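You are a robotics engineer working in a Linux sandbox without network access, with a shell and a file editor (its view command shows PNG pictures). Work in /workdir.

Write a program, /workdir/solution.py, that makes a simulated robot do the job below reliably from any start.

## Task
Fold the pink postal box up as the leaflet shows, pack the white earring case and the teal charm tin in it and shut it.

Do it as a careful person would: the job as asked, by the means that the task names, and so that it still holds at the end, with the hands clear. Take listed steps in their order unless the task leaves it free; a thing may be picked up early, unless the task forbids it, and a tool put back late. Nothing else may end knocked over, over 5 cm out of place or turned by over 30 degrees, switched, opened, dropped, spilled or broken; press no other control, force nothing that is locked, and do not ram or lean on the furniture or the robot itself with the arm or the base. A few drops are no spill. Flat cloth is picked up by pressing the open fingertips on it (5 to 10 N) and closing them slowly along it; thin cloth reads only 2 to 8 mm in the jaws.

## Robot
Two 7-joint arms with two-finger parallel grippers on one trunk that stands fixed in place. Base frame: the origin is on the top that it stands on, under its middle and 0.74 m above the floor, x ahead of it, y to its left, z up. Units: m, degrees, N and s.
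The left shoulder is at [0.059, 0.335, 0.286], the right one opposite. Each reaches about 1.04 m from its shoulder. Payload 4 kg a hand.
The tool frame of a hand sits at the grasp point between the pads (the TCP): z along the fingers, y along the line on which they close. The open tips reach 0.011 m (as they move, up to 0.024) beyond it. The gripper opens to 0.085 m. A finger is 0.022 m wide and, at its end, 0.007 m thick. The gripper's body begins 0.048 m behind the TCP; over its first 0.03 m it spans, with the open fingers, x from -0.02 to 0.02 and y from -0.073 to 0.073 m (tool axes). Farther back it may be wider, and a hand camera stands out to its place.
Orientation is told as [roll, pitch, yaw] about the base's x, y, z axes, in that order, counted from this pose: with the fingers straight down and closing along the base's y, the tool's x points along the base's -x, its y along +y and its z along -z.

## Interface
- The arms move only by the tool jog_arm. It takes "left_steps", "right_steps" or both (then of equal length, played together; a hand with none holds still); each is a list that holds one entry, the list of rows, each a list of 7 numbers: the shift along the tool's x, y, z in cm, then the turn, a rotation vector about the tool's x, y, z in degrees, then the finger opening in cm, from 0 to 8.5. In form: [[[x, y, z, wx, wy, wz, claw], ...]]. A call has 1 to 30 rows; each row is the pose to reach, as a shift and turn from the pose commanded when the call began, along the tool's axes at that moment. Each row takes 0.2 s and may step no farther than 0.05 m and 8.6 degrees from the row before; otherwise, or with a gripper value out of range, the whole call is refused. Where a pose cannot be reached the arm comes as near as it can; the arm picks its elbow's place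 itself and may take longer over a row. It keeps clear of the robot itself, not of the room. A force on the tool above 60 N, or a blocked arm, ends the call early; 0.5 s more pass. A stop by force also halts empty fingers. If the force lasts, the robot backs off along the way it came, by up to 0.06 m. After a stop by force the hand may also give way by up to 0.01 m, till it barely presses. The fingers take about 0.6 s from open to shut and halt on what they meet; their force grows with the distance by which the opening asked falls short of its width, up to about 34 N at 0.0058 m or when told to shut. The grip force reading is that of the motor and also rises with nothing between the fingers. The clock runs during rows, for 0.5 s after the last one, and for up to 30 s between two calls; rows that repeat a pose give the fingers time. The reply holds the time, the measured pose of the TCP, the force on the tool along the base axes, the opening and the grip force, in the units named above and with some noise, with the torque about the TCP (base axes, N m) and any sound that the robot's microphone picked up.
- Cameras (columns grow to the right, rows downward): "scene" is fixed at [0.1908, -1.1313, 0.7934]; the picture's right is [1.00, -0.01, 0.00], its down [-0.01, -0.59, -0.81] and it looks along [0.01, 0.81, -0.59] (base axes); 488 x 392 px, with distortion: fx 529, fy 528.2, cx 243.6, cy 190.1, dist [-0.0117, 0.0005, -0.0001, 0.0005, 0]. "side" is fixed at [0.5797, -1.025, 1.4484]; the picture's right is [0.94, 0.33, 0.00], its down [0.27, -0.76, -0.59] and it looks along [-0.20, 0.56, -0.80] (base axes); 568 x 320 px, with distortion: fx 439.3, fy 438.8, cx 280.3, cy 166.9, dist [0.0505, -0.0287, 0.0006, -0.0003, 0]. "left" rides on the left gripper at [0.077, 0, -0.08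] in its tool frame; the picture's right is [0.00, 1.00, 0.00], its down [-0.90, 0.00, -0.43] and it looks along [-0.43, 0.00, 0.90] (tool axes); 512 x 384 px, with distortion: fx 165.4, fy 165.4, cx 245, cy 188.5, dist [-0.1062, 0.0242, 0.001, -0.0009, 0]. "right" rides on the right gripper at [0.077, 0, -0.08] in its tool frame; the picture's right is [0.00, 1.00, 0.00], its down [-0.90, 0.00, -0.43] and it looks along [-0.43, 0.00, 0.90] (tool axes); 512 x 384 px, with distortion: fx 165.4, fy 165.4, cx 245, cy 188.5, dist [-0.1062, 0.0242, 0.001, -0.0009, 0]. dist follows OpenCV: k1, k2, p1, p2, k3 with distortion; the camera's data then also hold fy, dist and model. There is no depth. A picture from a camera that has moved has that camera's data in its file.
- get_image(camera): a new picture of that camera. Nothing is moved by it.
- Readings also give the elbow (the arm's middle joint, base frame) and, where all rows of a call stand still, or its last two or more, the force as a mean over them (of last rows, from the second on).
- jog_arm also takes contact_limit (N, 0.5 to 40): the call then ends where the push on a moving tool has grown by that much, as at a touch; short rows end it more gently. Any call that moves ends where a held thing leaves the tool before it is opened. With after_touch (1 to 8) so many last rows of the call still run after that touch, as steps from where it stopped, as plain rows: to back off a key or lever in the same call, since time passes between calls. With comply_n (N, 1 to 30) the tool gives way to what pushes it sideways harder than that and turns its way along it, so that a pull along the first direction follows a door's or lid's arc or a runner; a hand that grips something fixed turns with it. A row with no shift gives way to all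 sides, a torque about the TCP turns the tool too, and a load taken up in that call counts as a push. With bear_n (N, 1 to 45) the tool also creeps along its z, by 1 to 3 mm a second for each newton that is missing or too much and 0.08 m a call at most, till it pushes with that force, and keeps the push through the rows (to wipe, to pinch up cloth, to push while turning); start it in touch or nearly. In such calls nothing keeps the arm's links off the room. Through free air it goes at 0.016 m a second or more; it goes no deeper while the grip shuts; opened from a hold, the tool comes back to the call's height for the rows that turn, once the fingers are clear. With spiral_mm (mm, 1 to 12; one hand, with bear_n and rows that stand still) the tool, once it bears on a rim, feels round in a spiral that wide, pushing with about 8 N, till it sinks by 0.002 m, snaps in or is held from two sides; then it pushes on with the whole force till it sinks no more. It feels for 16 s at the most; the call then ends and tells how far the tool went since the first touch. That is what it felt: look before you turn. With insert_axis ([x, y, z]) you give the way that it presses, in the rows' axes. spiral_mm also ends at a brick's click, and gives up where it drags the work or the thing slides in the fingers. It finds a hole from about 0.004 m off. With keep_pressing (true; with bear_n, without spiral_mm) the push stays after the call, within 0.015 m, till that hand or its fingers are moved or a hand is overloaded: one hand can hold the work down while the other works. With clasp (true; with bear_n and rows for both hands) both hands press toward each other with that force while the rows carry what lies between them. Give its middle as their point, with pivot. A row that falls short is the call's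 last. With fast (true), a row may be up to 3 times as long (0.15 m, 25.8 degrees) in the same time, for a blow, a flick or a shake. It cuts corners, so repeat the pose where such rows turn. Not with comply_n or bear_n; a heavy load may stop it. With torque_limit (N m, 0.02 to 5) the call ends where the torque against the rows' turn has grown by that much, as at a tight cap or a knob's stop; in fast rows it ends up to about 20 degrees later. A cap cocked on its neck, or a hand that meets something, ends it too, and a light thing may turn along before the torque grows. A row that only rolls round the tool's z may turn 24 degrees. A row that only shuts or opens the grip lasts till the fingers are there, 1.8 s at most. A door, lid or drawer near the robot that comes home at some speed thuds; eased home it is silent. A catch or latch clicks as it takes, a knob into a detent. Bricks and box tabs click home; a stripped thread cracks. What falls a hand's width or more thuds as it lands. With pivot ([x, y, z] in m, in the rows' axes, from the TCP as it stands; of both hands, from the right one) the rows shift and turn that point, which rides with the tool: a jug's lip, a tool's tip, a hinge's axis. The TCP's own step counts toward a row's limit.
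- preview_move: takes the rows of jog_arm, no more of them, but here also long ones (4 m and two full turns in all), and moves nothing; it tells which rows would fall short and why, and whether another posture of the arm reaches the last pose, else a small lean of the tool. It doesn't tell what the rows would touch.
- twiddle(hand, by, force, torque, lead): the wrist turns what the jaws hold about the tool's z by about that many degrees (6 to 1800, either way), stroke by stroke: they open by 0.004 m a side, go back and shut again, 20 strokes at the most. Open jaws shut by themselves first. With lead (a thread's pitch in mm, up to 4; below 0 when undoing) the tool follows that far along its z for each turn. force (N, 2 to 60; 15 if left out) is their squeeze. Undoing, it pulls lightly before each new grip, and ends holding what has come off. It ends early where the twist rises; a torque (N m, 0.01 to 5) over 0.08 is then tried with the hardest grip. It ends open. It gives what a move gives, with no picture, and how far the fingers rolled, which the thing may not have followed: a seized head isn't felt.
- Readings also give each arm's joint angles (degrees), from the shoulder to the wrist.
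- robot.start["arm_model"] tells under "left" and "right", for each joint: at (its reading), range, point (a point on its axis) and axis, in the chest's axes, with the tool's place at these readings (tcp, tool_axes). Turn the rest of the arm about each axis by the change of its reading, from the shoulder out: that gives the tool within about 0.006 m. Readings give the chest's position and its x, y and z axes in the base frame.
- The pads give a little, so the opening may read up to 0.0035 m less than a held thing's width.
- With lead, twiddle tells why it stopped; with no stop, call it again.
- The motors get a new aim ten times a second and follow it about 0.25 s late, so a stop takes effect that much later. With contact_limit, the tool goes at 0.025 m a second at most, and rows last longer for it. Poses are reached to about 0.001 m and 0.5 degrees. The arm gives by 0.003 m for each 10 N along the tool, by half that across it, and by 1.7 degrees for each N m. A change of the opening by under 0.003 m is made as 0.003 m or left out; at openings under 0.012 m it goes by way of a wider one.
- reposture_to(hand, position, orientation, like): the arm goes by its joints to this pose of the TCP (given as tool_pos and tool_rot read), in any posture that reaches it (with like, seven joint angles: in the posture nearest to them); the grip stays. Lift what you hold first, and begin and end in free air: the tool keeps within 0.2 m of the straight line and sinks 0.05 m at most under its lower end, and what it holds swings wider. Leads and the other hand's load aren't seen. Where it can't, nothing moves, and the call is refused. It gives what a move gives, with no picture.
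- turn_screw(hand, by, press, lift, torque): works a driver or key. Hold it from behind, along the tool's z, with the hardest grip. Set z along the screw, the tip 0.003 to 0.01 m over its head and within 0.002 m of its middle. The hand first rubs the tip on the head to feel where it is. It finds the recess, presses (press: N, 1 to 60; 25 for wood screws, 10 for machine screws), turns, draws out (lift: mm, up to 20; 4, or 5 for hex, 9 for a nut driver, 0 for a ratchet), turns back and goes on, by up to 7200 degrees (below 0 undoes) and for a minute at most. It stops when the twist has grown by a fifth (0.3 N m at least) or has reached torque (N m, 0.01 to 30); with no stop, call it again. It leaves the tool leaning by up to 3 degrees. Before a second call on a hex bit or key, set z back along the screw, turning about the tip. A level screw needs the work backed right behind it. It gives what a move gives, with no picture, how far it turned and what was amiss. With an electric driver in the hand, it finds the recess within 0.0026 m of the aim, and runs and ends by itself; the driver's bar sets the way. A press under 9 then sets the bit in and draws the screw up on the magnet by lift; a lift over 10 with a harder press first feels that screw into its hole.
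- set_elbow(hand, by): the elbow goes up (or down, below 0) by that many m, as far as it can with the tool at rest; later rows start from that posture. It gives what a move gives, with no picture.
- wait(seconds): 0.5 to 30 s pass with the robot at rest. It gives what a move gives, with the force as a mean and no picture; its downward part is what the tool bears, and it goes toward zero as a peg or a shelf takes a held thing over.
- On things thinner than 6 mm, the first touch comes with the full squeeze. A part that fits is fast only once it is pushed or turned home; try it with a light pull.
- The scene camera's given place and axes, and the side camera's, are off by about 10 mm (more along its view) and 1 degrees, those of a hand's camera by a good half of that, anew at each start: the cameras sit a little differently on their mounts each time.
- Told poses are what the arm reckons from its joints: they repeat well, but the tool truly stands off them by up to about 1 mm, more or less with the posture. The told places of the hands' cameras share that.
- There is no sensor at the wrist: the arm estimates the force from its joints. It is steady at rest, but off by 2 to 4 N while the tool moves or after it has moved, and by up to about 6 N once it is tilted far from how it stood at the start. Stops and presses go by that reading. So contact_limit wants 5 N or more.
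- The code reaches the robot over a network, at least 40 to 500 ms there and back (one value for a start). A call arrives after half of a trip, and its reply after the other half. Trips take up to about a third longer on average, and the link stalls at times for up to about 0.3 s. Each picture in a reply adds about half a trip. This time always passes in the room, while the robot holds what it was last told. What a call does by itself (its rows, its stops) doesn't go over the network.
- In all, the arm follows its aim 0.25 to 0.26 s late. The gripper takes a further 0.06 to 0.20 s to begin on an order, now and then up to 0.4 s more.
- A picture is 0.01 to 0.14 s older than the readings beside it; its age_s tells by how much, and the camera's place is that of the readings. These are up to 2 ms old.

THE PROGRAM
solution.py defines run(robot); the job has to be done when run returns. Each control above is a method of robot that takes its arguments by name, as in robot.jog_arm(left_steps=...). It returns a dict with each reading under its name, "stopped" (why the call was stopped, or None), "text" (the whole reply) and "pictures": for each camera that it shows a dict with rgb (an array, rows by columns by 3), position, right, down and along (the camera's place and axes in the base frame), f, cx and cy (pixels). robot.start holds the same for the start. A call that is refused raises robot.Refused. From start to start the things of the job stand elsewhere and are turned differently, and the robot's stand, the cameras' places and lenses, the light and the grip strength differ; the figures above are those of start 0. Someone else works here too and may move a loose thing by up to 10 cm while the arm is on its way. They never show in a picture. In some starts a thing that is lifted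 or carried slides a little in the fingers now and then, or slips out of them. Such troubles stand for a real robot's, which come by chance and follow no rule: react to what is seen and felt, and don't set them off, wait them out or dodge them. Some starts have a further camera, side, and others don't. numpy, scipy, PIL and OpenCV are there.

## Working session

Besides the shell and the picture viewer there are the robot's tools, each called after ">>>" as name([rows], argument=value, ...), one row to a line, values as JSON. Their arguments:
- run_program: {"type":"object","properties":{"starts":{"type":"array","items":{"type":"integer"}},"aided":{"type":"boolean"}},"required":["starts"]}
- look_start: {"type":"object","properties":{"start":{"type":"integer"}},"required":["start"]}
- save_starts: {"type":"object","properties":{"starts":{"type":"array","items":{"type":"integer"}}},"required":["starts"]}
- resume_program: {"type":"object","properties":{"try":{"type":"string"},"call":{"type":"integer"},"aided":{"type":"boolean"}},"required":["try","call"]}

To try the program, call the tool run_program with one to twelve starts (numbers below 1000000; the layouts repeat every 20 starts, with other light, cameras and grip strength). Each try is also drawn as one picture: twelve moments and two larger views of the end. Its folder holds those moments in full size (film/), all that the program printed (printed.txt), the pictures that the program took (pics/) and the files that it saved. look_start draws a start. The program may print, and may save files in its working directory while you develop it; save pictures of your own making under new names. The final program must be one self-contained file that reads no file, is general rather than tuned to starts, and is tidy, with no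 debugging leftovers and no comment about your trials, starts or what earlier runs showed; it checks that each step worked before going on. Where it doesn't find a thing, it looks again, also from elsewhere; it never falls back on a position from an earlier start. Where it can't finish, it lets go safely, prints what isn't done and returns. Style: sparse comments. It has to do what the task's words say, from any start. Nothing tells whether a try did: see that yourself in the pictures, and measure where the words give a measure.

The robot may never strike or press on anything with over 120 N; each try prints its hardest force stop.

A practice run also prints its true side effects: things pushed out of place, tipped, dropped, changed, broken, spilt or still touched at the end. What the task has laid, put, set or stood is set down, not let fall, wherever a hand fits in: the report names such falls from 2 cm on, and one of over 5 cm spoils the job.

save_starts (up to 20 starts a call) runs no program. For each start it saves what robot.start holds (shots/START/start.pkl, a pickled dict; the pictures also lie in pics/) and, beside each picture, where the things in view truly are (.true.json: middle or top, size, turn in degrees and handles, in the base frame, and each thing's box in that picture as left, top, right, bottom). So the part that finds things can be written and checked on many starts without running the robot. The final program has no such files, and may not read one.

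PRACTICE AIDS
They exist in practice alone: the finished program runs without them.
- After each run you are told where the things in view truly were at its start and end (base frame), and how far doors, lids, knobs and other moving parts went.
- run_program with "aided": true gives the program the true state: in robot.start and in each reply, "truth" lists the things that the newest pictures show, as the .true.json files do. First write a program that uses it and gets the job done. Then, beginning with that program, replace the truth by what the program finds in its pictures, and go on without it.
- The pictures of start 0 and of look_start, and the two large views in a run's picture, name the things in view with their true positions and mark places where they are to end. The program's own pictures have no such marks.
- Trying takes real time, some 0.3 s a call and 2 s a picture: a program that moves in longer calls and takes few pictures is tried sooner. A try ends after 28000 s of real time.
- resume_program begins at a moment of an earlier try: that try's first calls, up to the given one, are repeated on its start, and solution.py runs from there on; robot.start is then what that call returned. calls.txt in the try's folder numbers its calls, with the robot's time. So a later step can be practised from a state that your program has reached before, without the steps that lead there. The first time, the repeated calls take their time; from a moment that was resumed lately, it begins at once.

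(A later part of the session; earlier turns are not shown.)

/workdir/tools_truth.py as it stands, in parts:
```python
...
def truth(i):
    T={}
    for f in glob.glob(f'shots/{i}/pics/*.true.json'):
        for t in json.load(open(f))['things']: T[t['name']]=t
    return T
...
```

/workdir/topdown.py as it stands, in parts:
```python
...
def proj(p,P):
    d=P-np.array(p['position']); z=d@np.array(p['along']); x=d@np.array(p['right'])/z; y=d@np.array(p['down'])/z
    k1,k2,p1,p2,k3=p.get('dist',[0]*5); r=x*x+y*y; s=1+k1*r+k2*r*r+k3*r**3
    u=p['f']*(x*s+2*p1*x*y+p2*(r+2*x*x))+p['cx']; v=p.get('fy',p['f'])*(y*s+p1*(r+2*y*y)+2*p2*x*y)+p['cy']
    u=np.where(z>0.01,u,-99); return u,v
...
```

View /workdir/v/top.png

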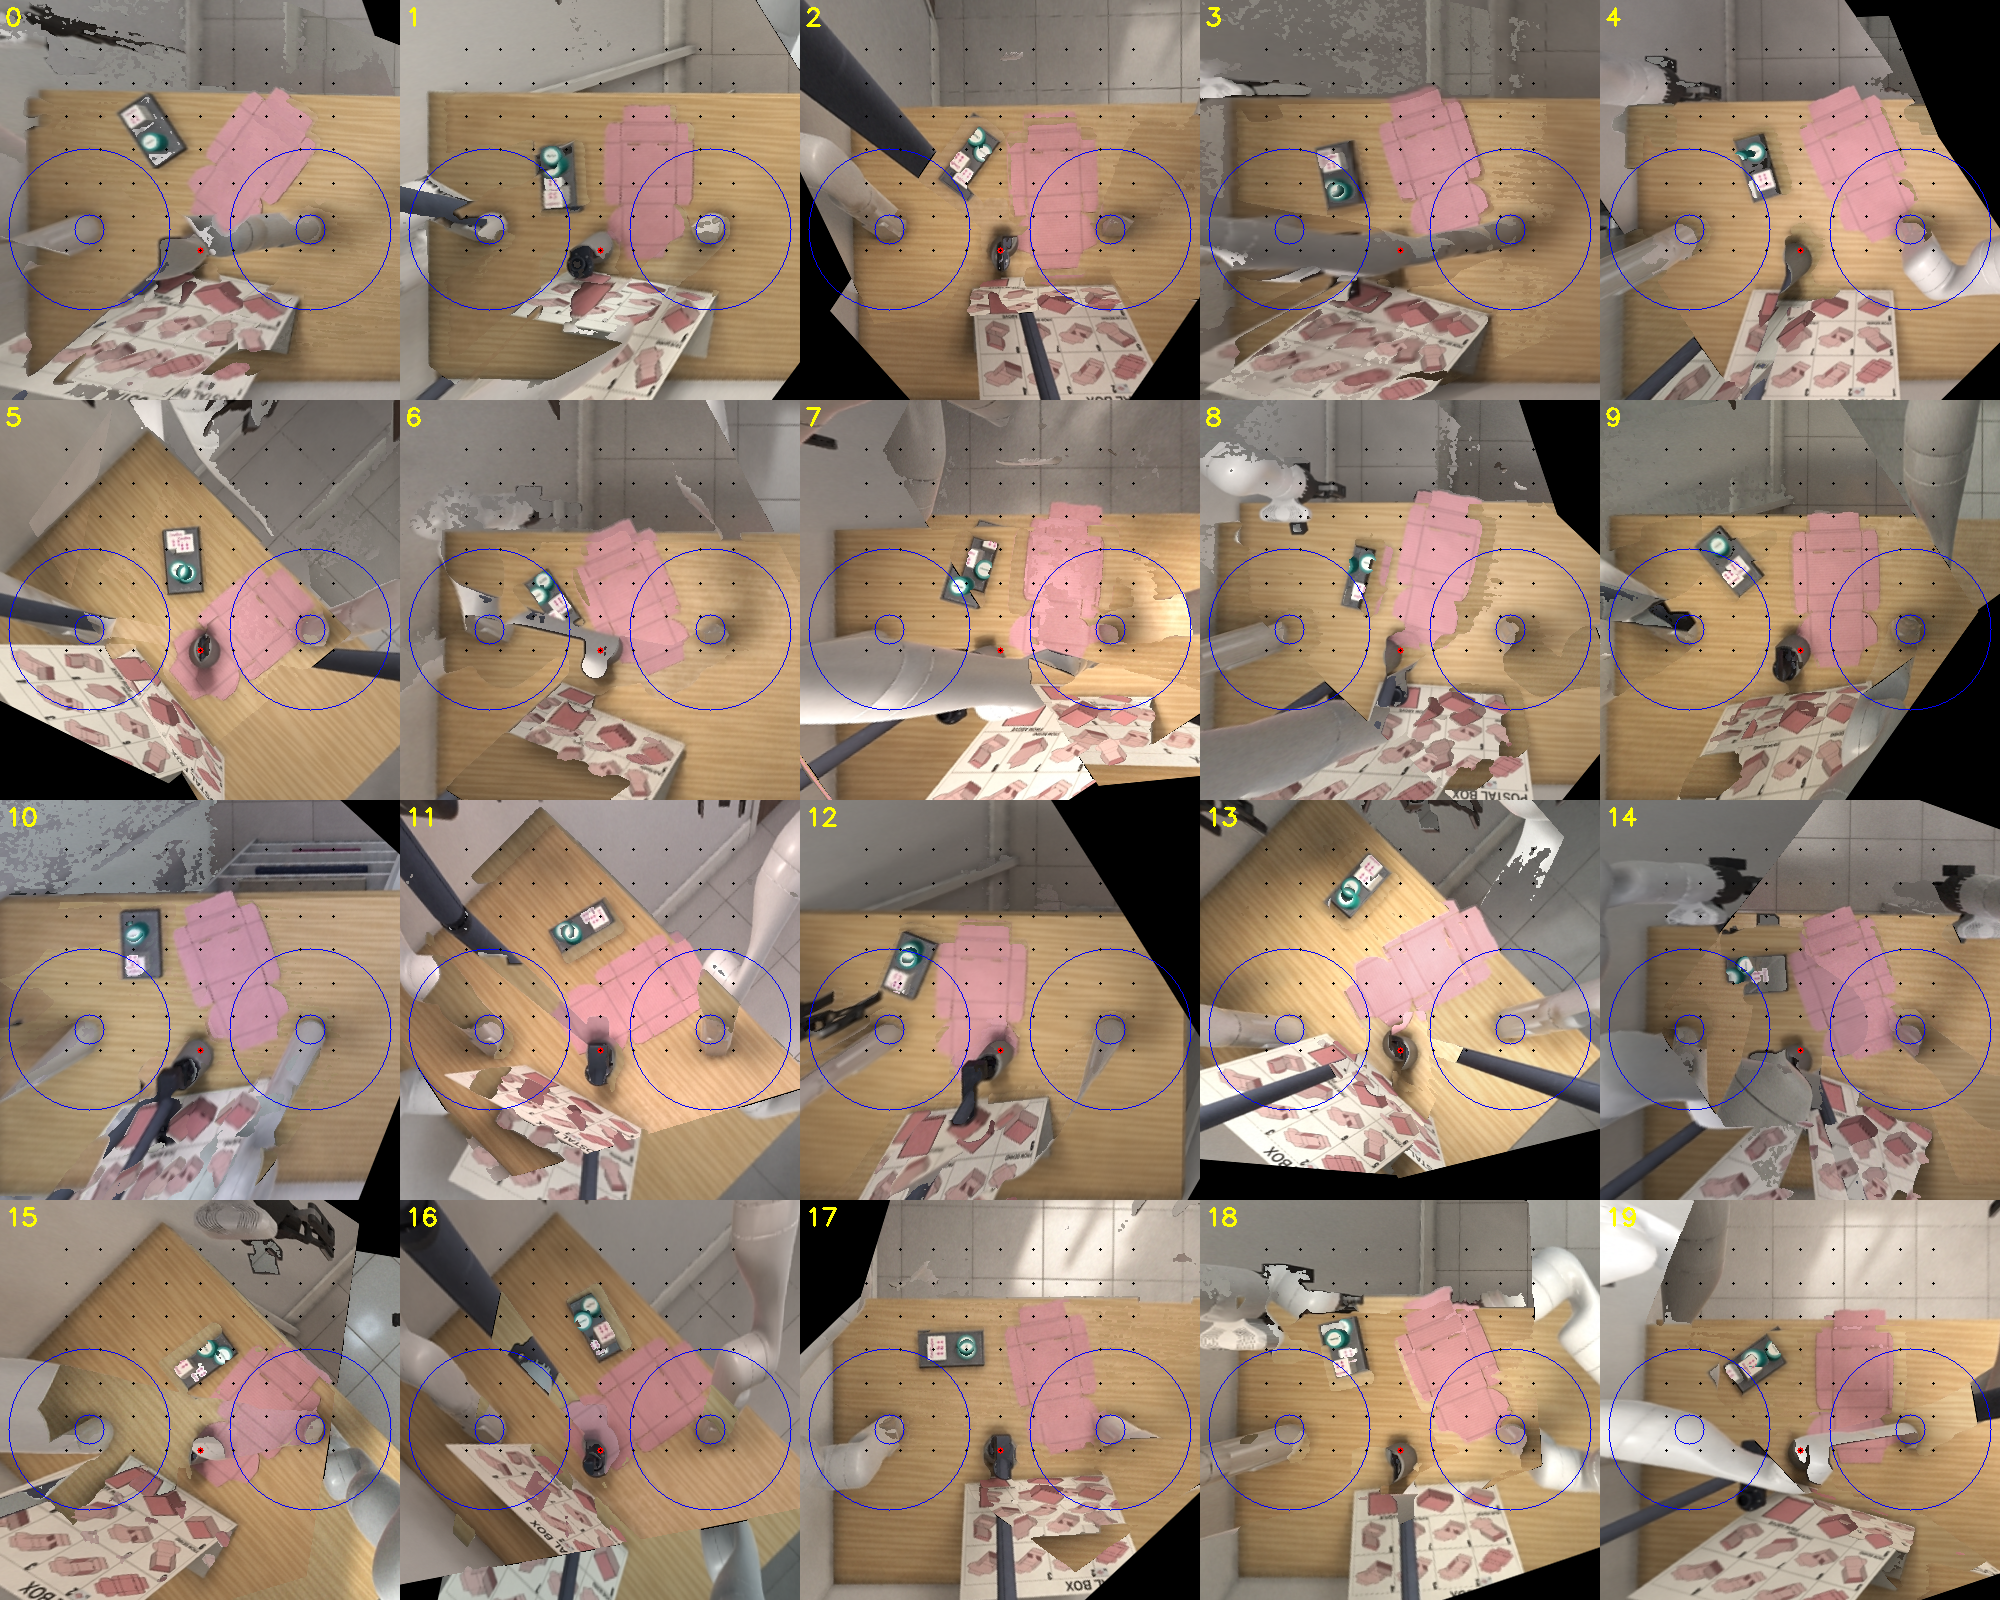

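```bash
cd /workdir; mkdir -p dev; cat > dev/lib0.py <<'E'
import numpy as np, pickle
from scipy.spatial.transform import Rotation as Rot
np.set_printoptions(precision=1, suppress=True, linewidth=200)
R0 = np.diag([-1.0, 1.0, -1.0])
HANDS = ("left", "right")
def unit(v):
    v = np.asarray(v, float); return v / np.linalg.norm(v)
def rot(axis, deg):
    return Rot.from_rotvec(unit(axis) * np.radians(deg)).as_matrix()
X, Y, Z = np.eye(3)
def frame(z, x):
    z = unit(z); x = np.asarray(x, float); x = unit(x - z * (x @ z))
    return np.column_stack([x, np.cross(z, x), z])
def reach(w):
    return 11.0 + np.sqrt(57.5**2 - (w / 2 - 5.6)**2) - 44.0
class Rig:
    """mm throughout"""
    def __init__(s, robot):
        s.r = robot; s.s = robot.start; s.truth = {}
        s.take(robot.start)
        s.cmd = {h: s.pose(h) for h in HANDS}
        s.grip = {h: (min(85, s.s[h + "_gripper_width"] * 1000) if s.s[h+"_finger_force"]<3 else 0) for h in HANDS}
    def take(s, rep):
        if "left_tool_pos" in rep: s.s = rep
        t = rep.get("truth")
        if t:
            for x in (t["things"] if isinstance(t, dict) else t): s.truth[x["name"].replace("pink postal box ", "")] = dict(x, t=s.s["t"])
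        return rep
    def pose(s, h):
        return np.array(s.s[h + "_tool_pos"]) * 1000, Rot.from_euler("xyz", s.s[h + "_tool_rot"], degrees=True).as_matrix() @ R0
    def move(s, left=None, right=None, v=40, w=8, **kw):
        ways = {h: (x if isinstance(x, list) else [x]) for h, x in (("left", left), ("right", right)) if x is not None}
        rows = {h: [] for h in ways}; last = {h: s.cmd[h] + (s.grip[h],) for h in ways}
        for k in range(max(len(x) for x in ways.values())):
            nxt = {h: ways[h][min(k, len(ways[h]) - 1)] for h in ways}
            rv = {h: Rot.from_matrix(last[h][1].T @ nxt[h][1]).as_rotvec() for h in ways}
            n = max(max(1, int(np.ceil(np.linalg.norm(nxt[h][0] - last[h][0]) / v)), int(np.ceil(np.degrees(np.linalg.norm(rv[h])) / w))) for h in ways)
            for h in ways:
                for i in range(1, n + 1):
                    f = i / n
                    rows[h].append((last[h][0] * (1 - f) + nxt[h][0] * f, last[h][1] @ Rot.from_rotvec(rv[h] * f).as_matrix(), nxt[h][2]))
            last = nxt
        N = len(next(iter(rows.values())))
        for a in range(0, N, 30):
            args = {}
            for h in rows:
                p0, Q = s.cmd[h]
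                args[h + "_steps"] = [[[*map(float, Q.T @ (p - p0) / 10), *map(float, Rot.from_matrix(Q.T @ R).as_rotvec(degrees=True)), float(g) / 10] for p, R, g in rows[h][a:a + 30]]]
            rep = s.take(s.r.jog_arm(**args, **kw))
            for h in rows:
                p, R, g = rows[h][a:a + 30][-1]
                s.cmd[h] = (p, R); s.grip[h] = g
                if rep["stopped"] or "bear_n" in kw or "comply_n" in kw: s.cmd[h] = s.pose(h)
                elif np.linalg.norm(s.pose(h)[0] - p) > 4: print("  OFF", h, s.pose(h)[0] - p)
            if rep["stopped"]:
                print("  stopped:", rep["stopped"]); break
            extra = [l for l in rep["text"].split("\n") if not l.startswith(("t:", "left_", "right_", "chest"))]
            if extra: print("  TXT", extra)
        return rep
    def look(s, cam):
        rep = s.take(s.r.get_image(camera=cam)); return rep["pictures"][cam]
    def box(s):
        b = s.truth["pink postal box"]; c = np.array(b["centre"]) * 1000; c[2] = 0
        return c, rot(Z, b["yaw"])
    def show(s, tag=""):
        T = s.truth
        b = T["pink postal box"]
        print(tag, "t=%.1f" % s.s["t"], b["centre"], b["yaw"], b["tilt"], " ".join("%s=%.0f" % ("".join(w[0] for w in n.split()), x["now"]) for n, x in sorted(T.items()) if "now" in x and x["t"] >= s.s["t"] - 3 and abs(x["now"]) > 0.5), "FL", s.s["left_force"], "FR", s.s["right_force"])
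E
cat > dev/e.py <<'E'
def run(robot):
    g = Rig(robot)
    print([k for k in dir(robot) if not k.startswith('_')])
    c, B = g.box()
    rep = g.move(left=(np.array([300, 200, 250.]), R0, 0), right=(np.array([240, -120, 170.]), rot(Y, 25) @ R0, 85))
    print(rep.keys(), rep["pictures"].keys()); print(rep["text"])
    rep = robot.get_image(camera="right"); print(rep.keys(), rep["text"])
    g.move(right=(np.array([340, -90, 100.]), rot(Y, 25) @ R0, 85)); g.look("right")
    g.move(right=(np.array([200, -120, 100.]), rot(Y, 25) @ R0, 85)); g.look("right")
    rep = robot.preview_move(right_steps=[[[0,0,-10,0,0,0,8.5],[15,-10,-10,0,0,0,8.5],[0,0,-10,0,0,170,8.5]]]); print(rep)
    g.look("scene"); g.look("side"); g.show()
E
cat dev/lib0.py dev/e.py > solution.py
```

```text
(no output)
```

>>> run_program(starts=[10], aided=true)

```text
start 10: the program ran to its end; ended at 8 s after 9 calls; force stops 0; side effects: none; picture: runs/002_start10/film.png
truly, at the start (base frame, m): pink postal box middle [0.294, -0.085, 0.002], turned 109.0 degrees; white earring case middle [0.286, 0.159, 0.017], turned 92.0 degrees; pink postal box inside top [0.292, -0.085, 0.003], turned 109.0 degrees; teal charm tin middle [0.374, 0.161, 0.017], turned 92.0 degrees; order board middle [0.331, 0.16, 0.006], turned 92.0 degrees; pink postal box left front ear middle [0.417, -0.155, 0.002], turned to -0.0 degrees (shut 90.0, open 0.0); pink postal box right front ear middle [0.346, 0.047, 0.002], turned to -0.0 degrees (shut 90.0, open 0.0); pink postal box left side middle [0.329, -0.186, 0.002], turned to -0.0 degrees (shut 90.0, open 0.0); pink postal box inner wall middle [0.435, -0.036, 0.002], turned to -0.0 degrees (shut 90.0, open 0.0); pink postal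 box wall top middle [0.409, -0.045, 0.002], turned to -0.0 degrees (shut 90.0, open 0.0); pink postal box front wall middle [0.381, -0.054, 0.002], turned to -0.0 degrees (shut 90.0, open 0.0); pink postal box right side middle [0.259, 0.017, 0.002], turned to -0.0 degrees (shut 90.0, open 0.0); pink postal box left back ear middle [0.242, -0.216, 0.002], turned to 0.0 degrees (shut 90.0, open 0.0); pink postal box back wall middle [0.207, -0.115, 0.002], turned to -0.0 degrees (shut 90.0, open 0.0); pink postal box right back ear middle [0.172, -0.014, 0.002], turned to 0.0 degrees (shut 90.0, open 0.0)
truly, at the end (base frame, m): pink postal box middle [0.294, -0.085, 0.002], turned 109.0 degrees; white earring case middle [0.286, 0.159, 0.017], turned 92.0 degrees; pink postal box inside top [0.292, -0.085, 0.003], turned 109.0 degrees; teal charm tin middle [0.374, 0.161, 0.017], turned 92.0 degrees; pink postal box back wall middle [0.207, -0.115, 0.002], turned to -0.0 degrees (shut 90.0, open 0.0); pink postal box lid middle [0.125, -0.143, 0.002], turned to -0.0 degrees (shut 90.0, open 0.0); pink postal box left back ear middle [0.242, -0.216, 0.002], turned to 0.0 degrees (shut 90.0, open 0.0); pink postal box right back ear middle [0.172, -0.014, 0.002], turned to 0.0 degrees (shut 90.0, open 0.0); pink postal box left lid wing middle [0.153, -0.235, 0.002], turned to 0.0 degrees (shut 90.0, open 0.0); pink postal box right lid wing middle [0.09, -0.054, 0.002], turned to 0.0 degrees (shut 90.0, open 0.0); pink postal box left side middle [0.329, -0.186, 0.002], turned to -0.0 degrees (shut 90.0, open 0.0); pink postal box right side middle [0.259, 0.017, 0.002], turned to -0.0 degrees (shut 90.0, open 0.0); pink postal box lid flap middle [0.047, -0.17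, 0.002], turned to 0.0 degrees (shut 90.0, open 0.0); pink postal box front wall middle [0.381, -0.054, 0.002], turned to -0.0 degrees (shut 90.0, open 0.0); pink postal box left front ear middle [0.417, -0.155, 0.002], turned to -0.0 degrees (shut 90.0, open 0.0); pink postal box wall top middle [0.409, -0.045, 0.002], turned to -0.0 degrees (shut 90.0, open 0.0)
truly, parts that move: pink postal box left front ear turns from 90 (shut) to 0 (open) degrees: -0 at the start, -0 to -0 on the way, -0 at the end; pink postal box right front ear turns from 90 (shut) to 0 (open) degrees: -0 at the start, -0 to -0 on the way, -0 at the end; pink postal box left side turns from 90 (shut) to 0 (open) degrees: -0 at the start, -0 to -0 on the way, -0 at the end; pink postal box inner wall turns from 90 (shut) to 0 (open) degrees: -0 at the start, -0 to -0 on the way, -0 at the end; pink postal box wall top turns from 90 (shut) to 0 (open) degrees: -0 at the start, -0 to -0 on the way, -0 at the end; pink postal box front wall turns from 90 (shut) to 0 (open) degrees: -0 at the start, -0 to -0 on the way, -0 at the end; pink postal box right side turns from 90 (shut) to 0 (open) degrees: -0 at the start, -0 to -0 on the way, -0 at the end; pink postal box left back ear turns from 90 (shut) to 0 (open) degrees: 0 at the start, 0 to 0 on the way, 0 at the end
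'pivot': [0.231, -0.107, 0.002], 'now': -0.0, 'shut_open': [90.0, 0.0]}, {'name': 'pink postal box lid', 'centre': [0.125, -0.143, 0.002], 'moves': 'turns', 'axis': [-0.33, 0.94, 0.0], 'pivot': [0.183, -0.123, 0.002], 'now': -0.0, 'shut_open': [90.0, 0.0]}, {'name': 'pink postal box left back ear', 'centre': [0.242, -0.216, 0.002], 'handles': [[0.218, -0.213, 0.002]], 'moves': 'turns', 'axis': [-0.33, 0.94, 0.0], 'pivot': [0.27, -0.207, 0.002], 'now': 0.0, 'shut_open': [90.0, 0.0]}, {'name': 'pink postal box right back ear', 'centre': [0.172, -0.014, 0.002], 'handles': [[0.153, -0.025, 0.002]], 'moves': 'turns', 'axis': [-0.33, 0.94, 0.0], 'pivot': [0.199, -0.004, 0.002], 'now': 0.0, 'shut_open': [90.0, 0.0]}, {'name': 'pink postal box left lid wing', 'centre': [0.153, -0.235, 0.002], 'handles': [[0.147, -0.254, 0.002]], 'moves': 'turns', 'axis': [-0.94, -0.33, 0.0], 'pivot': [0.15, -0.216, 0.002], 'now': 0.0, 'shut_open': [90.0, 0.0]}, {'name': 'pink postal box right lid wing', 'centre': [0.09, -0.054, 0.002], 'handles': [[0.074, -0.043, 0.002]], 'moves': 'turns', 'axis': [0.94, 0.33, 0.0], 'pivot': [0.099, -0.071, 0.002], 'now': 0.0, 'shut_open': [90.0, 0.0]}, {'name': 'pink postal box left side', 'centre': [0.329, -0.186, 0.002], 'moves': 'turns', 'axis': [-0.94, -0.33, 0.0], 'pivot': [0.321, -0.162, 0.002], 'now': -0.0, 'shut_open': [90.0, 0.0]}, {'name': 'pink postal box right side', 'centre': [0.259, 0.017, 0.002], 'moves': 'turns', 'axis': [0.94, 0.33, 0.0], 'pivot': [0.267, -0.008, 0.002], 'now': -0.0, 'shut_open': [90.0, 0.0]}, {'name': 'pink postal box lid flap', 'centre': [0.047, -0.17, 0.002], 'handles': [[0.034, -0.175, 0.002]], 'moves': 'turns', 'axis': [-0.33, 0.94, 0.0], 'pivot': [0.067, -0.164, 0.002], 'now': 0.0, 'shut_open': [90.0, 0.0]}, {'name': 'pink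 postal box front wall', 'centre': [0.381, -0.054, 0.002], 'moves': 'turns', 'axis': [0.33, -0.94, 0.0], 'pivot': [0.357, -0.063, 0.002], 'now': -0.0, 'shut_open': [90.0, 0.0]}, {'name': 'pink postal box left front ear', 'centre': [0.417, -0.155, 0.002], 'handles': [[0.435, -0.138, 0.002]], 'moves': 'turns', 'axis': [0.33, -0.94, 0.0], 'pivot': [0.389, -0.166, 0.002], 'now': -0.0, 'shut_open': [90.0, 0.0]}, {'name': 'pink postal box wall top', 'centre': [0.409, -0.045, 0.002], 'moves': 'turns', 'axis': [0.33, -0.94, 0.0], 'pivot': [0.405, -0.046, 0.002], 'now': -0.0, 'shut_open': [90.0, 0.0]}], 'pictures': {}}
 t=6.7 [0.294, -0.085, 0.002] 109.0 0  FL [1.9, 1.6, -1.1] FR [-2.2, 0.6, -1.8]
```

```bash
cd /workdir; ls -R runs/002_start10 | tr '\n' ' '; cut -c1-700 runs/002_start10/printed.txt | grep -v "^left_\|^right_\|^chest"; cat runs/002_start10/calls.txt | cut -c1-200
cat > mont.py <<'E'
import sys
from PIL import Image, ImageDraw
# usage: mont.py out cols scale files...
out,cols,sc=sys.argv[1],int(sys.argv[2]),float(sys.argv[3]); fs=sys.argv[4:]
ims=[Image.open(f).convert('RGB') for f in fs]
ims=[i.resize((int(i.width*sc),int(i.height*sc)),Image.LANCZOS) for i in ims]
w=max(i.width for i in ims);h=max(i.height for i in ims)
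W=Image.new('RGB',(w*cols,h*((len(ims)+cols-1)//cols)))
for k,i in enumerate(ims):
    ImageDraw.Draw(i).text((3,3),fs[k].split('/')[-1],fill=(255,255,0)); W.paste(i,(w*(k%cols),h*(k//cols)))
W.save(out)
E
python3 mont.py v/m.png 3 1.2 runs/002_start10/pics/*right.png
```

```text
runs/002_start10: calls.txt film film.png pics printed.txt solution.py  runs/002_start10/film: 00_0s.png 01_0s.png 02_7s.png 03_7s.png 04_7s.png 05_7s.png 06_8s.png 07_8s.png 08_8s.png 09_8s.png 10_8s.png 11_8s.png  runs/002_start10/pics: 000_left.json 000_left.png 000_right.json 000_right.png 000_scene.json 000_scene.png 000_side.json 000_side.png 002_right.json 002_right.png 004_right.json 004_right.png 007_right.json 007_right.png 009_scene.json 009_scene.png 010_side.json 010_side.png ['Refused', 'start']
  TXT ["left joints allow a turn about the tool's z of: [110.0, -320.0]", "right joints allow a turn about the tool's z of: [360.0, -120.0]"]
dict_keys(['stopped', 'text', 't', 'left_tool_pos', 'left_tool_rot', 'left_force', 'left_moment', 'left_gripper_width', 'left_finger_force', 'left_joint angles', 'left_elbow', 'right_tool_pos', 'right_tool_rot', 'right_force', 'right_moment', 'right_gripper_width', 'right_finger_force', 'right_joint angles', 'right_elbow', "left joints allow a turn about the tool's z of", "right joints allow a turn about the tool's z of", 'chest position', 'chest axes', 'truth', 'pictures']) dict_keys([])
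t: 2.5
left joints allow a turn about the tool's z of: [110.0, -320.0]
right joints allow a turn about the tool's z of: [360.0, -120.0]
dict_keys(['stopped', 'text', 'taken', 'truth', 'pictures']) taken
  TXT ["right joints allow a turn about the tool's z of: [360.0, -100.0]"]
  TXT ["right joints allow a turn about the tool's z of: [360.0, -130.0]"]
{'stopped': None, 'text': 'every row is in reach', 'every row is in reach': '', 'truth': [{'name': 'pink postal box', 'centre': [0.294, -0.085, 0.002], 'size': [0.163, 0.133, 0.003], 'yaw': 109.0, 'tilt': 0, 'foot_top_z': [0.0, 0.003]}, {'name': 'white earring case', 'centre': [0.286, 0.159, 0.017], 'size': [0.052, 0.052, 0.018], 'yaw': 92.0, 'tilt': 0, 'foot_top_z': [0.008, 0.026]}, {'name': 'pink postal box inside', 'top': [0.292, -0.085, 0.003], 'size': [0.136, 0.096], 'yaw': 109.0}, {'name': 'teal charm tin', 'centre': [0.374, 0.161, 0.017], 'size': [0.054, 0.054, 0.017], 'yaw': 92.0, 'tilt': 0, 'foot_top_z': [0.008, 0.025]}, {'name': 'pink postal box back wall', 'centre': [0.207, -0.115
 t=6.7 [0.294, -0.085, 0.002] 109.0 0  FL [1.9, 1.6, -1.1] FR [-2.2, 0.6, -1.8]
1 2.5 s jog_arm
2 2.7 s get_image
3 4.6 s jog_arm
4 4.8 s get_image
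5 6.7 s jog_arm
6 7.0 s get_image
7 7.4 s preview_move
8 7.7 s get_image
9 8.1 s get_image
```

View /workdir/v/m.png

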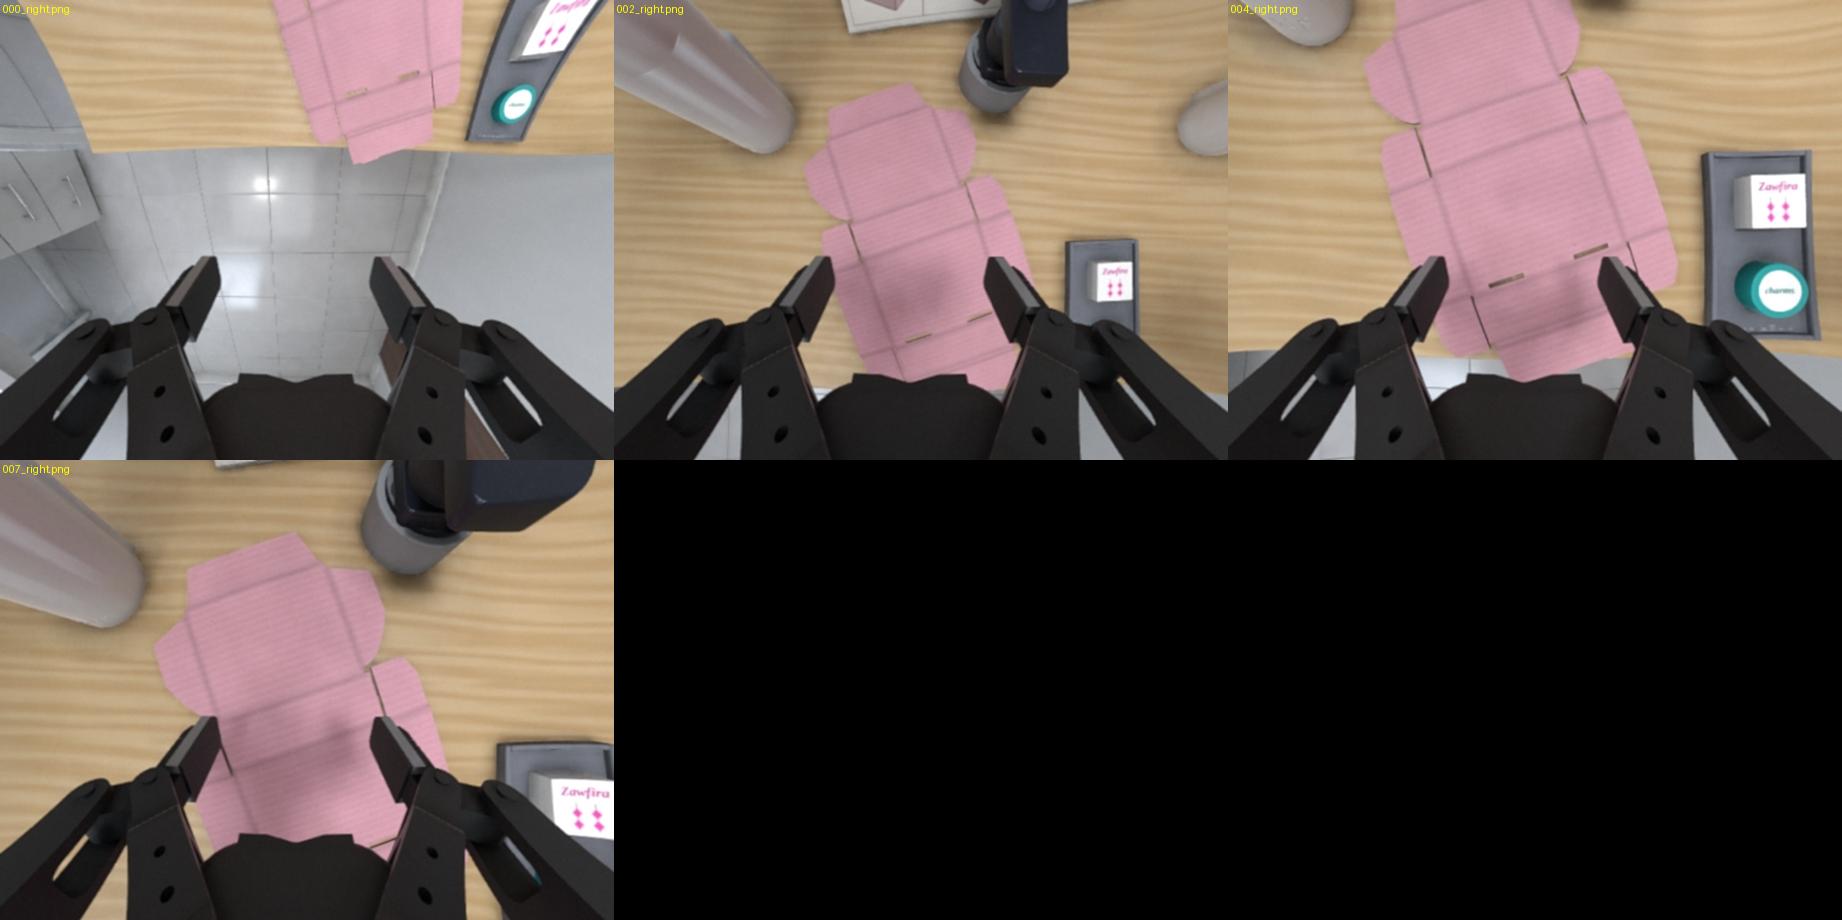

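```bash
cd /workdir; python3 - <<'E'
import re
s=open('dev/lib0.py').read()
s=s.replace('("t:", "left_", "right_", "chest")','("t:", "left", "right", "chest")')
s=s.replace("import numpy as np, pickle","""import numpy as np, pickle, builtins
_LOG = open("log.txt", "w")
def print(*a): builtins.print(*a, file=_LOG, flush=True)""")
s+='''
    def P(s, tip, z, x, w=0, ww=None):
        c, B = s.F
        R = B @ frame(z, x)
        return (c + B @ np.asarray(tip, float) - R[:, 2] * reach(w if ww is None else ww), R, w)
def sind(a): return np.sin(np.radians(a))
def cosd(a): return np.cos(np.radians(a))
'''
open('dev/lib0.py','w').write(s)
E
cat > dev/e.py <<'E'
def run(robot):
    g = Rig(robot); g.F = g.box(); P = g.P
    g.move(left=P([55, 0, 60], -Z, X), right=P([-150, 0, 40], -Z, -X))
    g.move(left=P([55, 0, 6], -Z, X), right=P([-150, 0, 4], -Z, -X)); g.look("side"); g.show()
    for z in (2, 1, 0, -1, -2):
        g.move(left=P([55, 0, z + 2], -Z, X), right=P([-150, 0, z], -Z, -X)); g.show(z); print(g.pose("left")[0], g.pose("right")[0])
    g.move(right=P([-150, 0, 0.7], -Z, -X))
    for x in (-146, -145, -144, -143, -142):
        g.move(right=P([x, 0, 0.7], -Z, -X)); g.show(x)
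    for a in (3, 6, 10, 20, 30, 45):
        g.move(right=P([-81.5 - 11 - 49.5 * cosd(a), 0, 0.7 + 49.5 * sind(a)], -Z, -X), v=3); g.show(a)
    g.look("side")
    g.move(right=P([-160, 0, 36], -Z, -X)); g.show("rel")
    g.take(robot.wait(seconds=5)); g.show("5s")
    g.look("side")
E
cat dev/lib0.py dev/e.py > solution.py
cat > ortho.py <<'E'
import json,numpy as np,cv2
from PIL import Image
from topdown import proj
def load(f):
    p=json.load(open(f+'.json')); p['rgb']=np.array(Image.open(f+'.png').convert('RGB')); return p
if __name__=='__main__':
    a=np.radians(109); B=np.array([[np.cos(a),-np.sin(a),0],[np.sin(a),np.cos(a),0],[0,0,1]]); c=np.array([.294,-.085,0])
    out=[]
    for f in ['004','007']:
        p=load(f'runs/002_start10/pics/{f}_right')
        r,cc=np.mgrid[:1250,:750]; P=np.stack([-150+cc*.4,300-r*.4,3+0*r],-1)/1000@B.T+c
        u,v=proj(p,P); im=cv2.remap(p['rgb'],u.astype('f4'),v.astype('f4'),cv2.INTER_CUBIC)
        for x in range(-140,141,20):
            for y in range(-200,301,20): cv2.circle(im,(int((x+150)/.4),int((300-y)/.4)),3 if x%100==0 and y%100==0 else 1,(0,0,255),-1)
        out.append(im)
    Image.fromarray(np.hstack(out)).save('v/m.png')
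E
python3 ortho.py
```

```text
(no output)
```

>>> run_program(starts=[10], aided=true)

```text
start 10: the program ran to its end; ended at 31 s after 24 calls; force stops 0; side effects: pb box is still touched; picture: runs/003_start10/film.png
truly, at the start (base frame, m): pink postal box middle [0.294, -0.085, 0.002], turned 109.0 degrees; white earring case middle [0.286, 0.159, 0.017], turned 92.0 degrees; pink postal box inside top [0.292, -0.085, 0.003], turned 109.0 degrees; teal charm tin middle [0.374, 0.161, 0.017], turned 92.0 degrees; order board middle [0.331, 0.16, 0.006], turned 92.0 degrees; pink postal box left front ear middle [0.417, -0.155, 0.002], turned to -0.0 degrees (shut 90.0, open 0.0); pink postal box right front ear middle [0.346, 0.047, 0.002], turned to -0.0 degrees (shut 90.0, open 0.0); pink postal box left side middle [0.329, -0.186, 0.002], turned to -0.0 degrees (shut 90.0, open 0.0); pink postal box inner wall middle [0.435, -0.036, 0.002], turned to -0.0 degrees (shut 90.0, open 0.0); pink postal box wall top middle [0.409, -0.045, 0.002], turned to -0.0 degrees (shut 90.0, open 0.0); pink postal box front wall middle [0.381, -0.054, 0.002], turned to -0.0 degrees (shut 90.0, open 0.0); pink postal box right side middle [0.259, 0.017, 0.002], turned to -0.0 degrees (shut 90.0, open 0.0); pink postal box left back ear middle [0.242, -0.216, 0.002], turned to 0.0 degrees (shut 90.0, open 0.0); pink postal box back wall middle [0.207, -0.115, 0.002], turned to -0.0 degrees (shut 90.0, open 0.0); pink postal box right back ear middle [0.172, -0.014, 0.002], turned to 0.0 degrees (shut 90.0, open 0.0)
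truly, at the end (base frame, m): pink postal box middle [0.294, -0.085, 0.002], turned 109.0 degrees; white earring case middle [0.286, 0.159, 0.017], turned 92.0 degrees; pink postal box inside top [0.292, -0.085, 0.003], turned 109.0 degrees; teal charm tin middle [0.374, 0.161, 0.017], turned 92.0 degrees; pink postal box right side middle [0.259, 0.016, 0.002], turned to 0.0 degrees (shut 90.0, open 0.0); pink postal box left side middle [0.329, -0.186, 0.002], turned to 0.0 degrees (shut 90.0, open 0.0); pink postal box right front ear middle [0.346, 0.047, 0.002], turned to 0.0 degrees (shut 90.0, open 0.0); pink postal box right back ear middle [0.172, -0.014, 0.002], turned to 0.0 degrees (shut 90.0, open 0.0); pink postal box front wall middle [0.381, -0.055, 0.002], turned to 0.0 degrees (shut 90.0, open 0.0); pink postal box back wall middle [0.207, -0.115, 0.002], turned to 0.0 degrees (shut 90.0, open 0.0); pink postal box left back ear middle [0.242, -0.216, 0.002], turned to 0.0 degrees (shut 90.0, open 0.0); pink postal box left front ear middle [0.416, -0.156, 0.002], turned to -0.0 degrees (shut 90.0, open 0.0); pink postal box wall top middle [0.409, -0.045, 0.002], turned to -0.0 degrees (shut 90.0, open 0.0); pink postal box inner wall middle [0.435, -0.036, 0.002], turned to -0.0 degrees (shut 90.0, open 0.0); pink postal box right lid wing middle [0.09, -0.054, 0.002], turned to 0.0 degrees (shut 90.0, open 0.0); pink postal box lid middle [0.125, -0.144, 0.002], turned to -0.0 degrees (shut 90.0, open 0.0)
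truly, parts that move: pink postal box left front ear turns from 90 (shut) to 0 (open) degrees: -0 at the start, -0 to -0 on the way, -0 at the end; pink postal box right front ear turns from 90 (shut) to 0 (open) degrees: -0 at the start, -0 to -0 on the way, 0 at the end; pink postal box left side turns from 90 (shut) to 0 (open) degrees: -0 at the start, -0 to -0 on the way, 0 at the end; pink postal box inner wall turns from 90 (shut) to 0 (open) degrees: -0 at the start, -0 to -0 on the way, -0 at the end; pink postal box wall top turns from 90 (shut) to 0 (open) degrees: -0 at the start, -0 to -0 on the way, -0 at the end; pink postal box front wall turns from 90 (shut) to 0 (open) degrees: -0 at the start, -0 to -0 on the way, 0 at the end; pink postal box right side turns from 90 (shut) to 0 (open) degrees: -0 at the start, -0 to -0 on the way, 0 at the end; pink postal box left back ear turns from 90 (shut) to 0 (open) degrees: 0 at the start, 0 to 0 on the way, 0 at the end
```

```bash
cd /workdir; d=$(ls -d runs/* | tail -1); ls $d $d/pics; cat $d/log.txt
```

```text
runs/003_start10:
calls.txt
film
film.png
log.txt
pics
printed.txt
solution.py

runs/003_start10/pics:
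000_left.json
000_left.png
000_right.json
000_right.png
000_scene.json
000_scene.png
000_side.json
000_side.png
003_side.json
003_side.png
025_side.json
025_side.png
029_side.json
029_side.png
  OFF right [-1.3  2.3 12.8]
 t=4.8 [0.294, -0.085, 0.002] 109.0 0  FL [2.2, 1.0, 0.0] FR [-1.2, -0.2, -0.3]
  OFF right [-1.4  2.  12.9]
2 t=6.2 [0.294, -0.085, 0.002] 109.0 0  FL [1.5, 1.8, -0.2] FR [-1.9, -0.1, -0.4]
[276.2 -32.7  27.8] [ 341.4 -224.8   39.1]
  OFF right [-1.4  1.9 12.7]
1 t=7.2 [0.294, -0.085, 0.002] 109.0 0  FL [1.7, 1.6, -0.3] FR [-2.0, -0.1, -0.1]
[276.4 -32.8  27. ] [ 341.4 -224.9   37.9]
  OFF right [-1.5  1.9 12.7]
0 t=8.2 [0.294, -0.085, 0.002] 109.0 0  FL [1.3, 2.1, 1.9] FR [-1.1, 0.6, -0.7]
[276.3 -32.8  27. ] [ 341.3 -224.9   36.9]
  OFF right [-1.4  1.9 12.5]
-1 t=9.1 [0.294, -0.085, 0.002] 109.0 0  FL [1.1, 2.7, 4.2] FR [-1.2, 0.5, -0.3]
[276.3 -32.8  26.9] [ 341.4 -224.9   35.7]
  OFF right [-1.4  2.  12.6]
-2 t=10.1 [0.294, -0.085, 0.002] 109.0 0  FL [0.8, 3.1, 6.6] FR [-1.0, 0.8, -0.4]
[276.3 -32.8  26.8] [ 341.4 -224.8   34.8]
  OFF right [-1.9  1.7 12.4]
  OFF right [-0.6  1.8 12.4]
-146 t=12.1 [0.294, -0.085, 0.002] 109.0 0  FL [0.8, 3.1, 6.6] FR [-1.0, -0.6, -0.4]
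  OFF right [-1.1  1.3 12.5]
-145 t=13.1 [0.294, -0.085, 0.002] 109.0 0  FL [0.8, 3.1, 6.7] FR [-0.8, -0.8, -0.9]
  OFF right [-0.7  1.7 12.6]
-144 t=14.1 [0.294, -0.085, 0.002] 109.0 0  FL [0.8, 3.1, 6.6] FR [-0.4, -0.7, -0.1]
  OFF right [-1.2  1.5 12.4]
-143 t=15.1 [0.294, -0.085, 0.002] 109.0 0  FL [0.8, 3.1, 6.6] FR [-0.7, -0.3, -0.5]
  OFF right [-0.8  2.  12.5]
-142 t=16.0 [0.294, -0.085, 0.002] 109.0 0  FL [0.8, 3.2, 6.6] FR [-0.7, -0.4, -0.5]
  OFF right [-0.9  2.  12.7]
3 t=17.0 [0.294, -0.085, 0.002] 109.0 0  FL [0.9, 3.0, 6.6] FR [-1.0, 0.1, -0.3]
  OFF right [-0.9  1.4 12.9]
6 t=17.9 [0.294, -0.085, 0.002] 109.0 0  FL [0.8, 3.1, 6.6] FR [-1.2, 1.0, -0.8]
  OFF right [-1.4  2.4 13.1]
10 t=19.1 [0.294, -0.085, 0.002] 109.0 0  FL [0.8, 3.1, 6.6] FR [-0.5, 0.4, -0.7]
  OFF right [-1.2  1.7 12.8]
20 t=20.5 [0.294, -0.085, 0.002] 109.0 0  FL [0.8, 3.2, 6.7] FR [-0.7, 0.6, -0.7]
  OFF right [-0.8  2.3 13.2]
30 t=21.8 [0.294, -0.085, 0.002] 109.0 0  FL [0.8, 2.9, 6.6] FR [-0.2, 1.5, 0.8]
  OFF right [-0.4  2.4 12.9]
45 t=23.6 [0.294, -0.085, 0.002] 109.0 0  FL [0.7, 3.0, 6.5] FR [-0.5, -0.3, -0.8]
  OFF right [-2.5  2.3 12.7]
rel t=25.1 [0.294, -0.085, 0.002] 109.0 0  FL [0.8, 3.0, 6.5] FR [-1.1, 1.3, -0.4]
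5s t=30.8 [0.294, -0.085, 0.002] 109.0 0  FL [0.9, 3.0, 6.5] FR [-1.2, 1.3, -0.4]
```

View /workdir/v/m.png

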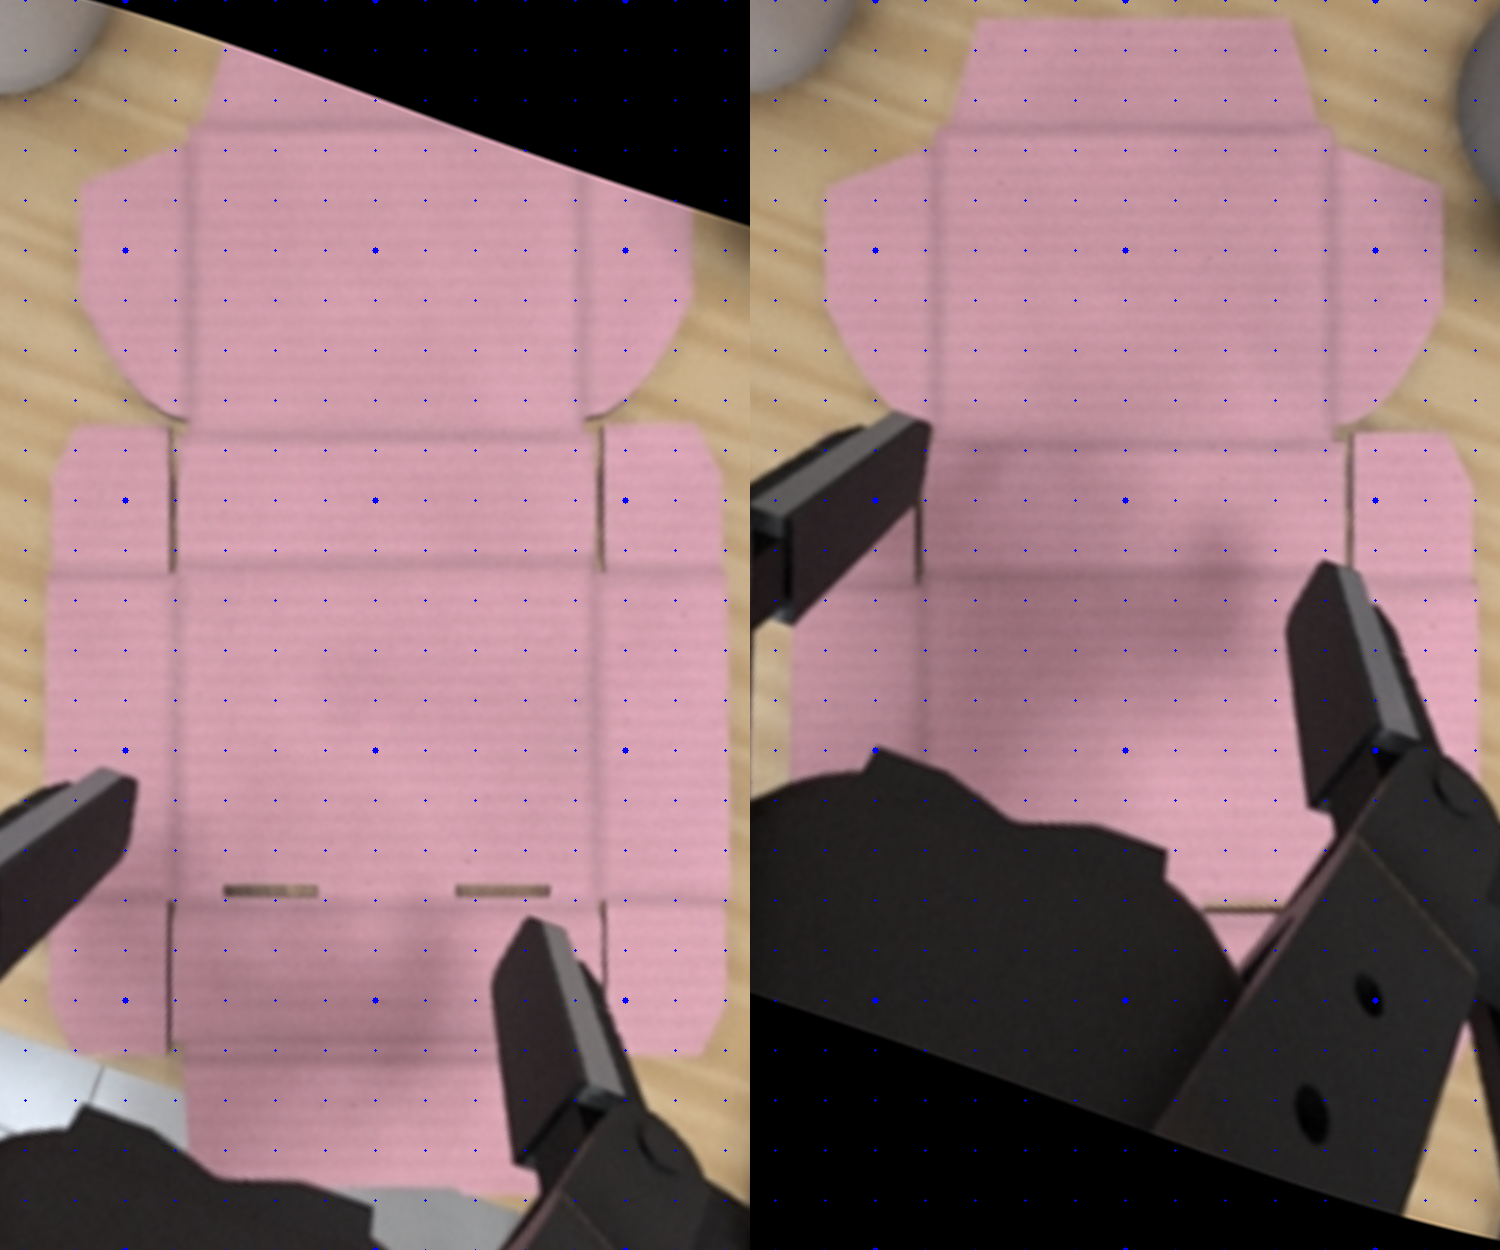

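```bash
cd /workdir; python3 - <<'E'
s=open('dev/lib0.py').read()
s=s.replace('("t:", "left", "right", "chest")','("t:", "left_", "right_", "chest", "left joints allow", "right joints allow")')
s=s.replace('''> 4: print("  OFF", h, s.pose(h)[0] - p)''','''> 5: print("  OFF", h, s.pose(h)[0] - p, rep["text"] if not hasattr(s, "once") else ""); s.once = 1''')
open('dev/lib0.py','w').write(s)
E
cat > dev/e.py <<'E'
def run(robot):
    g = Rig(robot); g.F = g.box(); P = g.P
    rep = g.move(left=P([55, 0, 60], -Z, X), right=P([-150, 0, 40], -Z, -X)); print(g.cmd, rep["text"])
    g.move(left=P([55, 0, 6], -Z, X), right=P([-150, 0, 4], -Z, -X)); g.look("side"); g.show()
E
cat dev/lib0.py dev/e.py > solution.py
```

```text
(no output)
```

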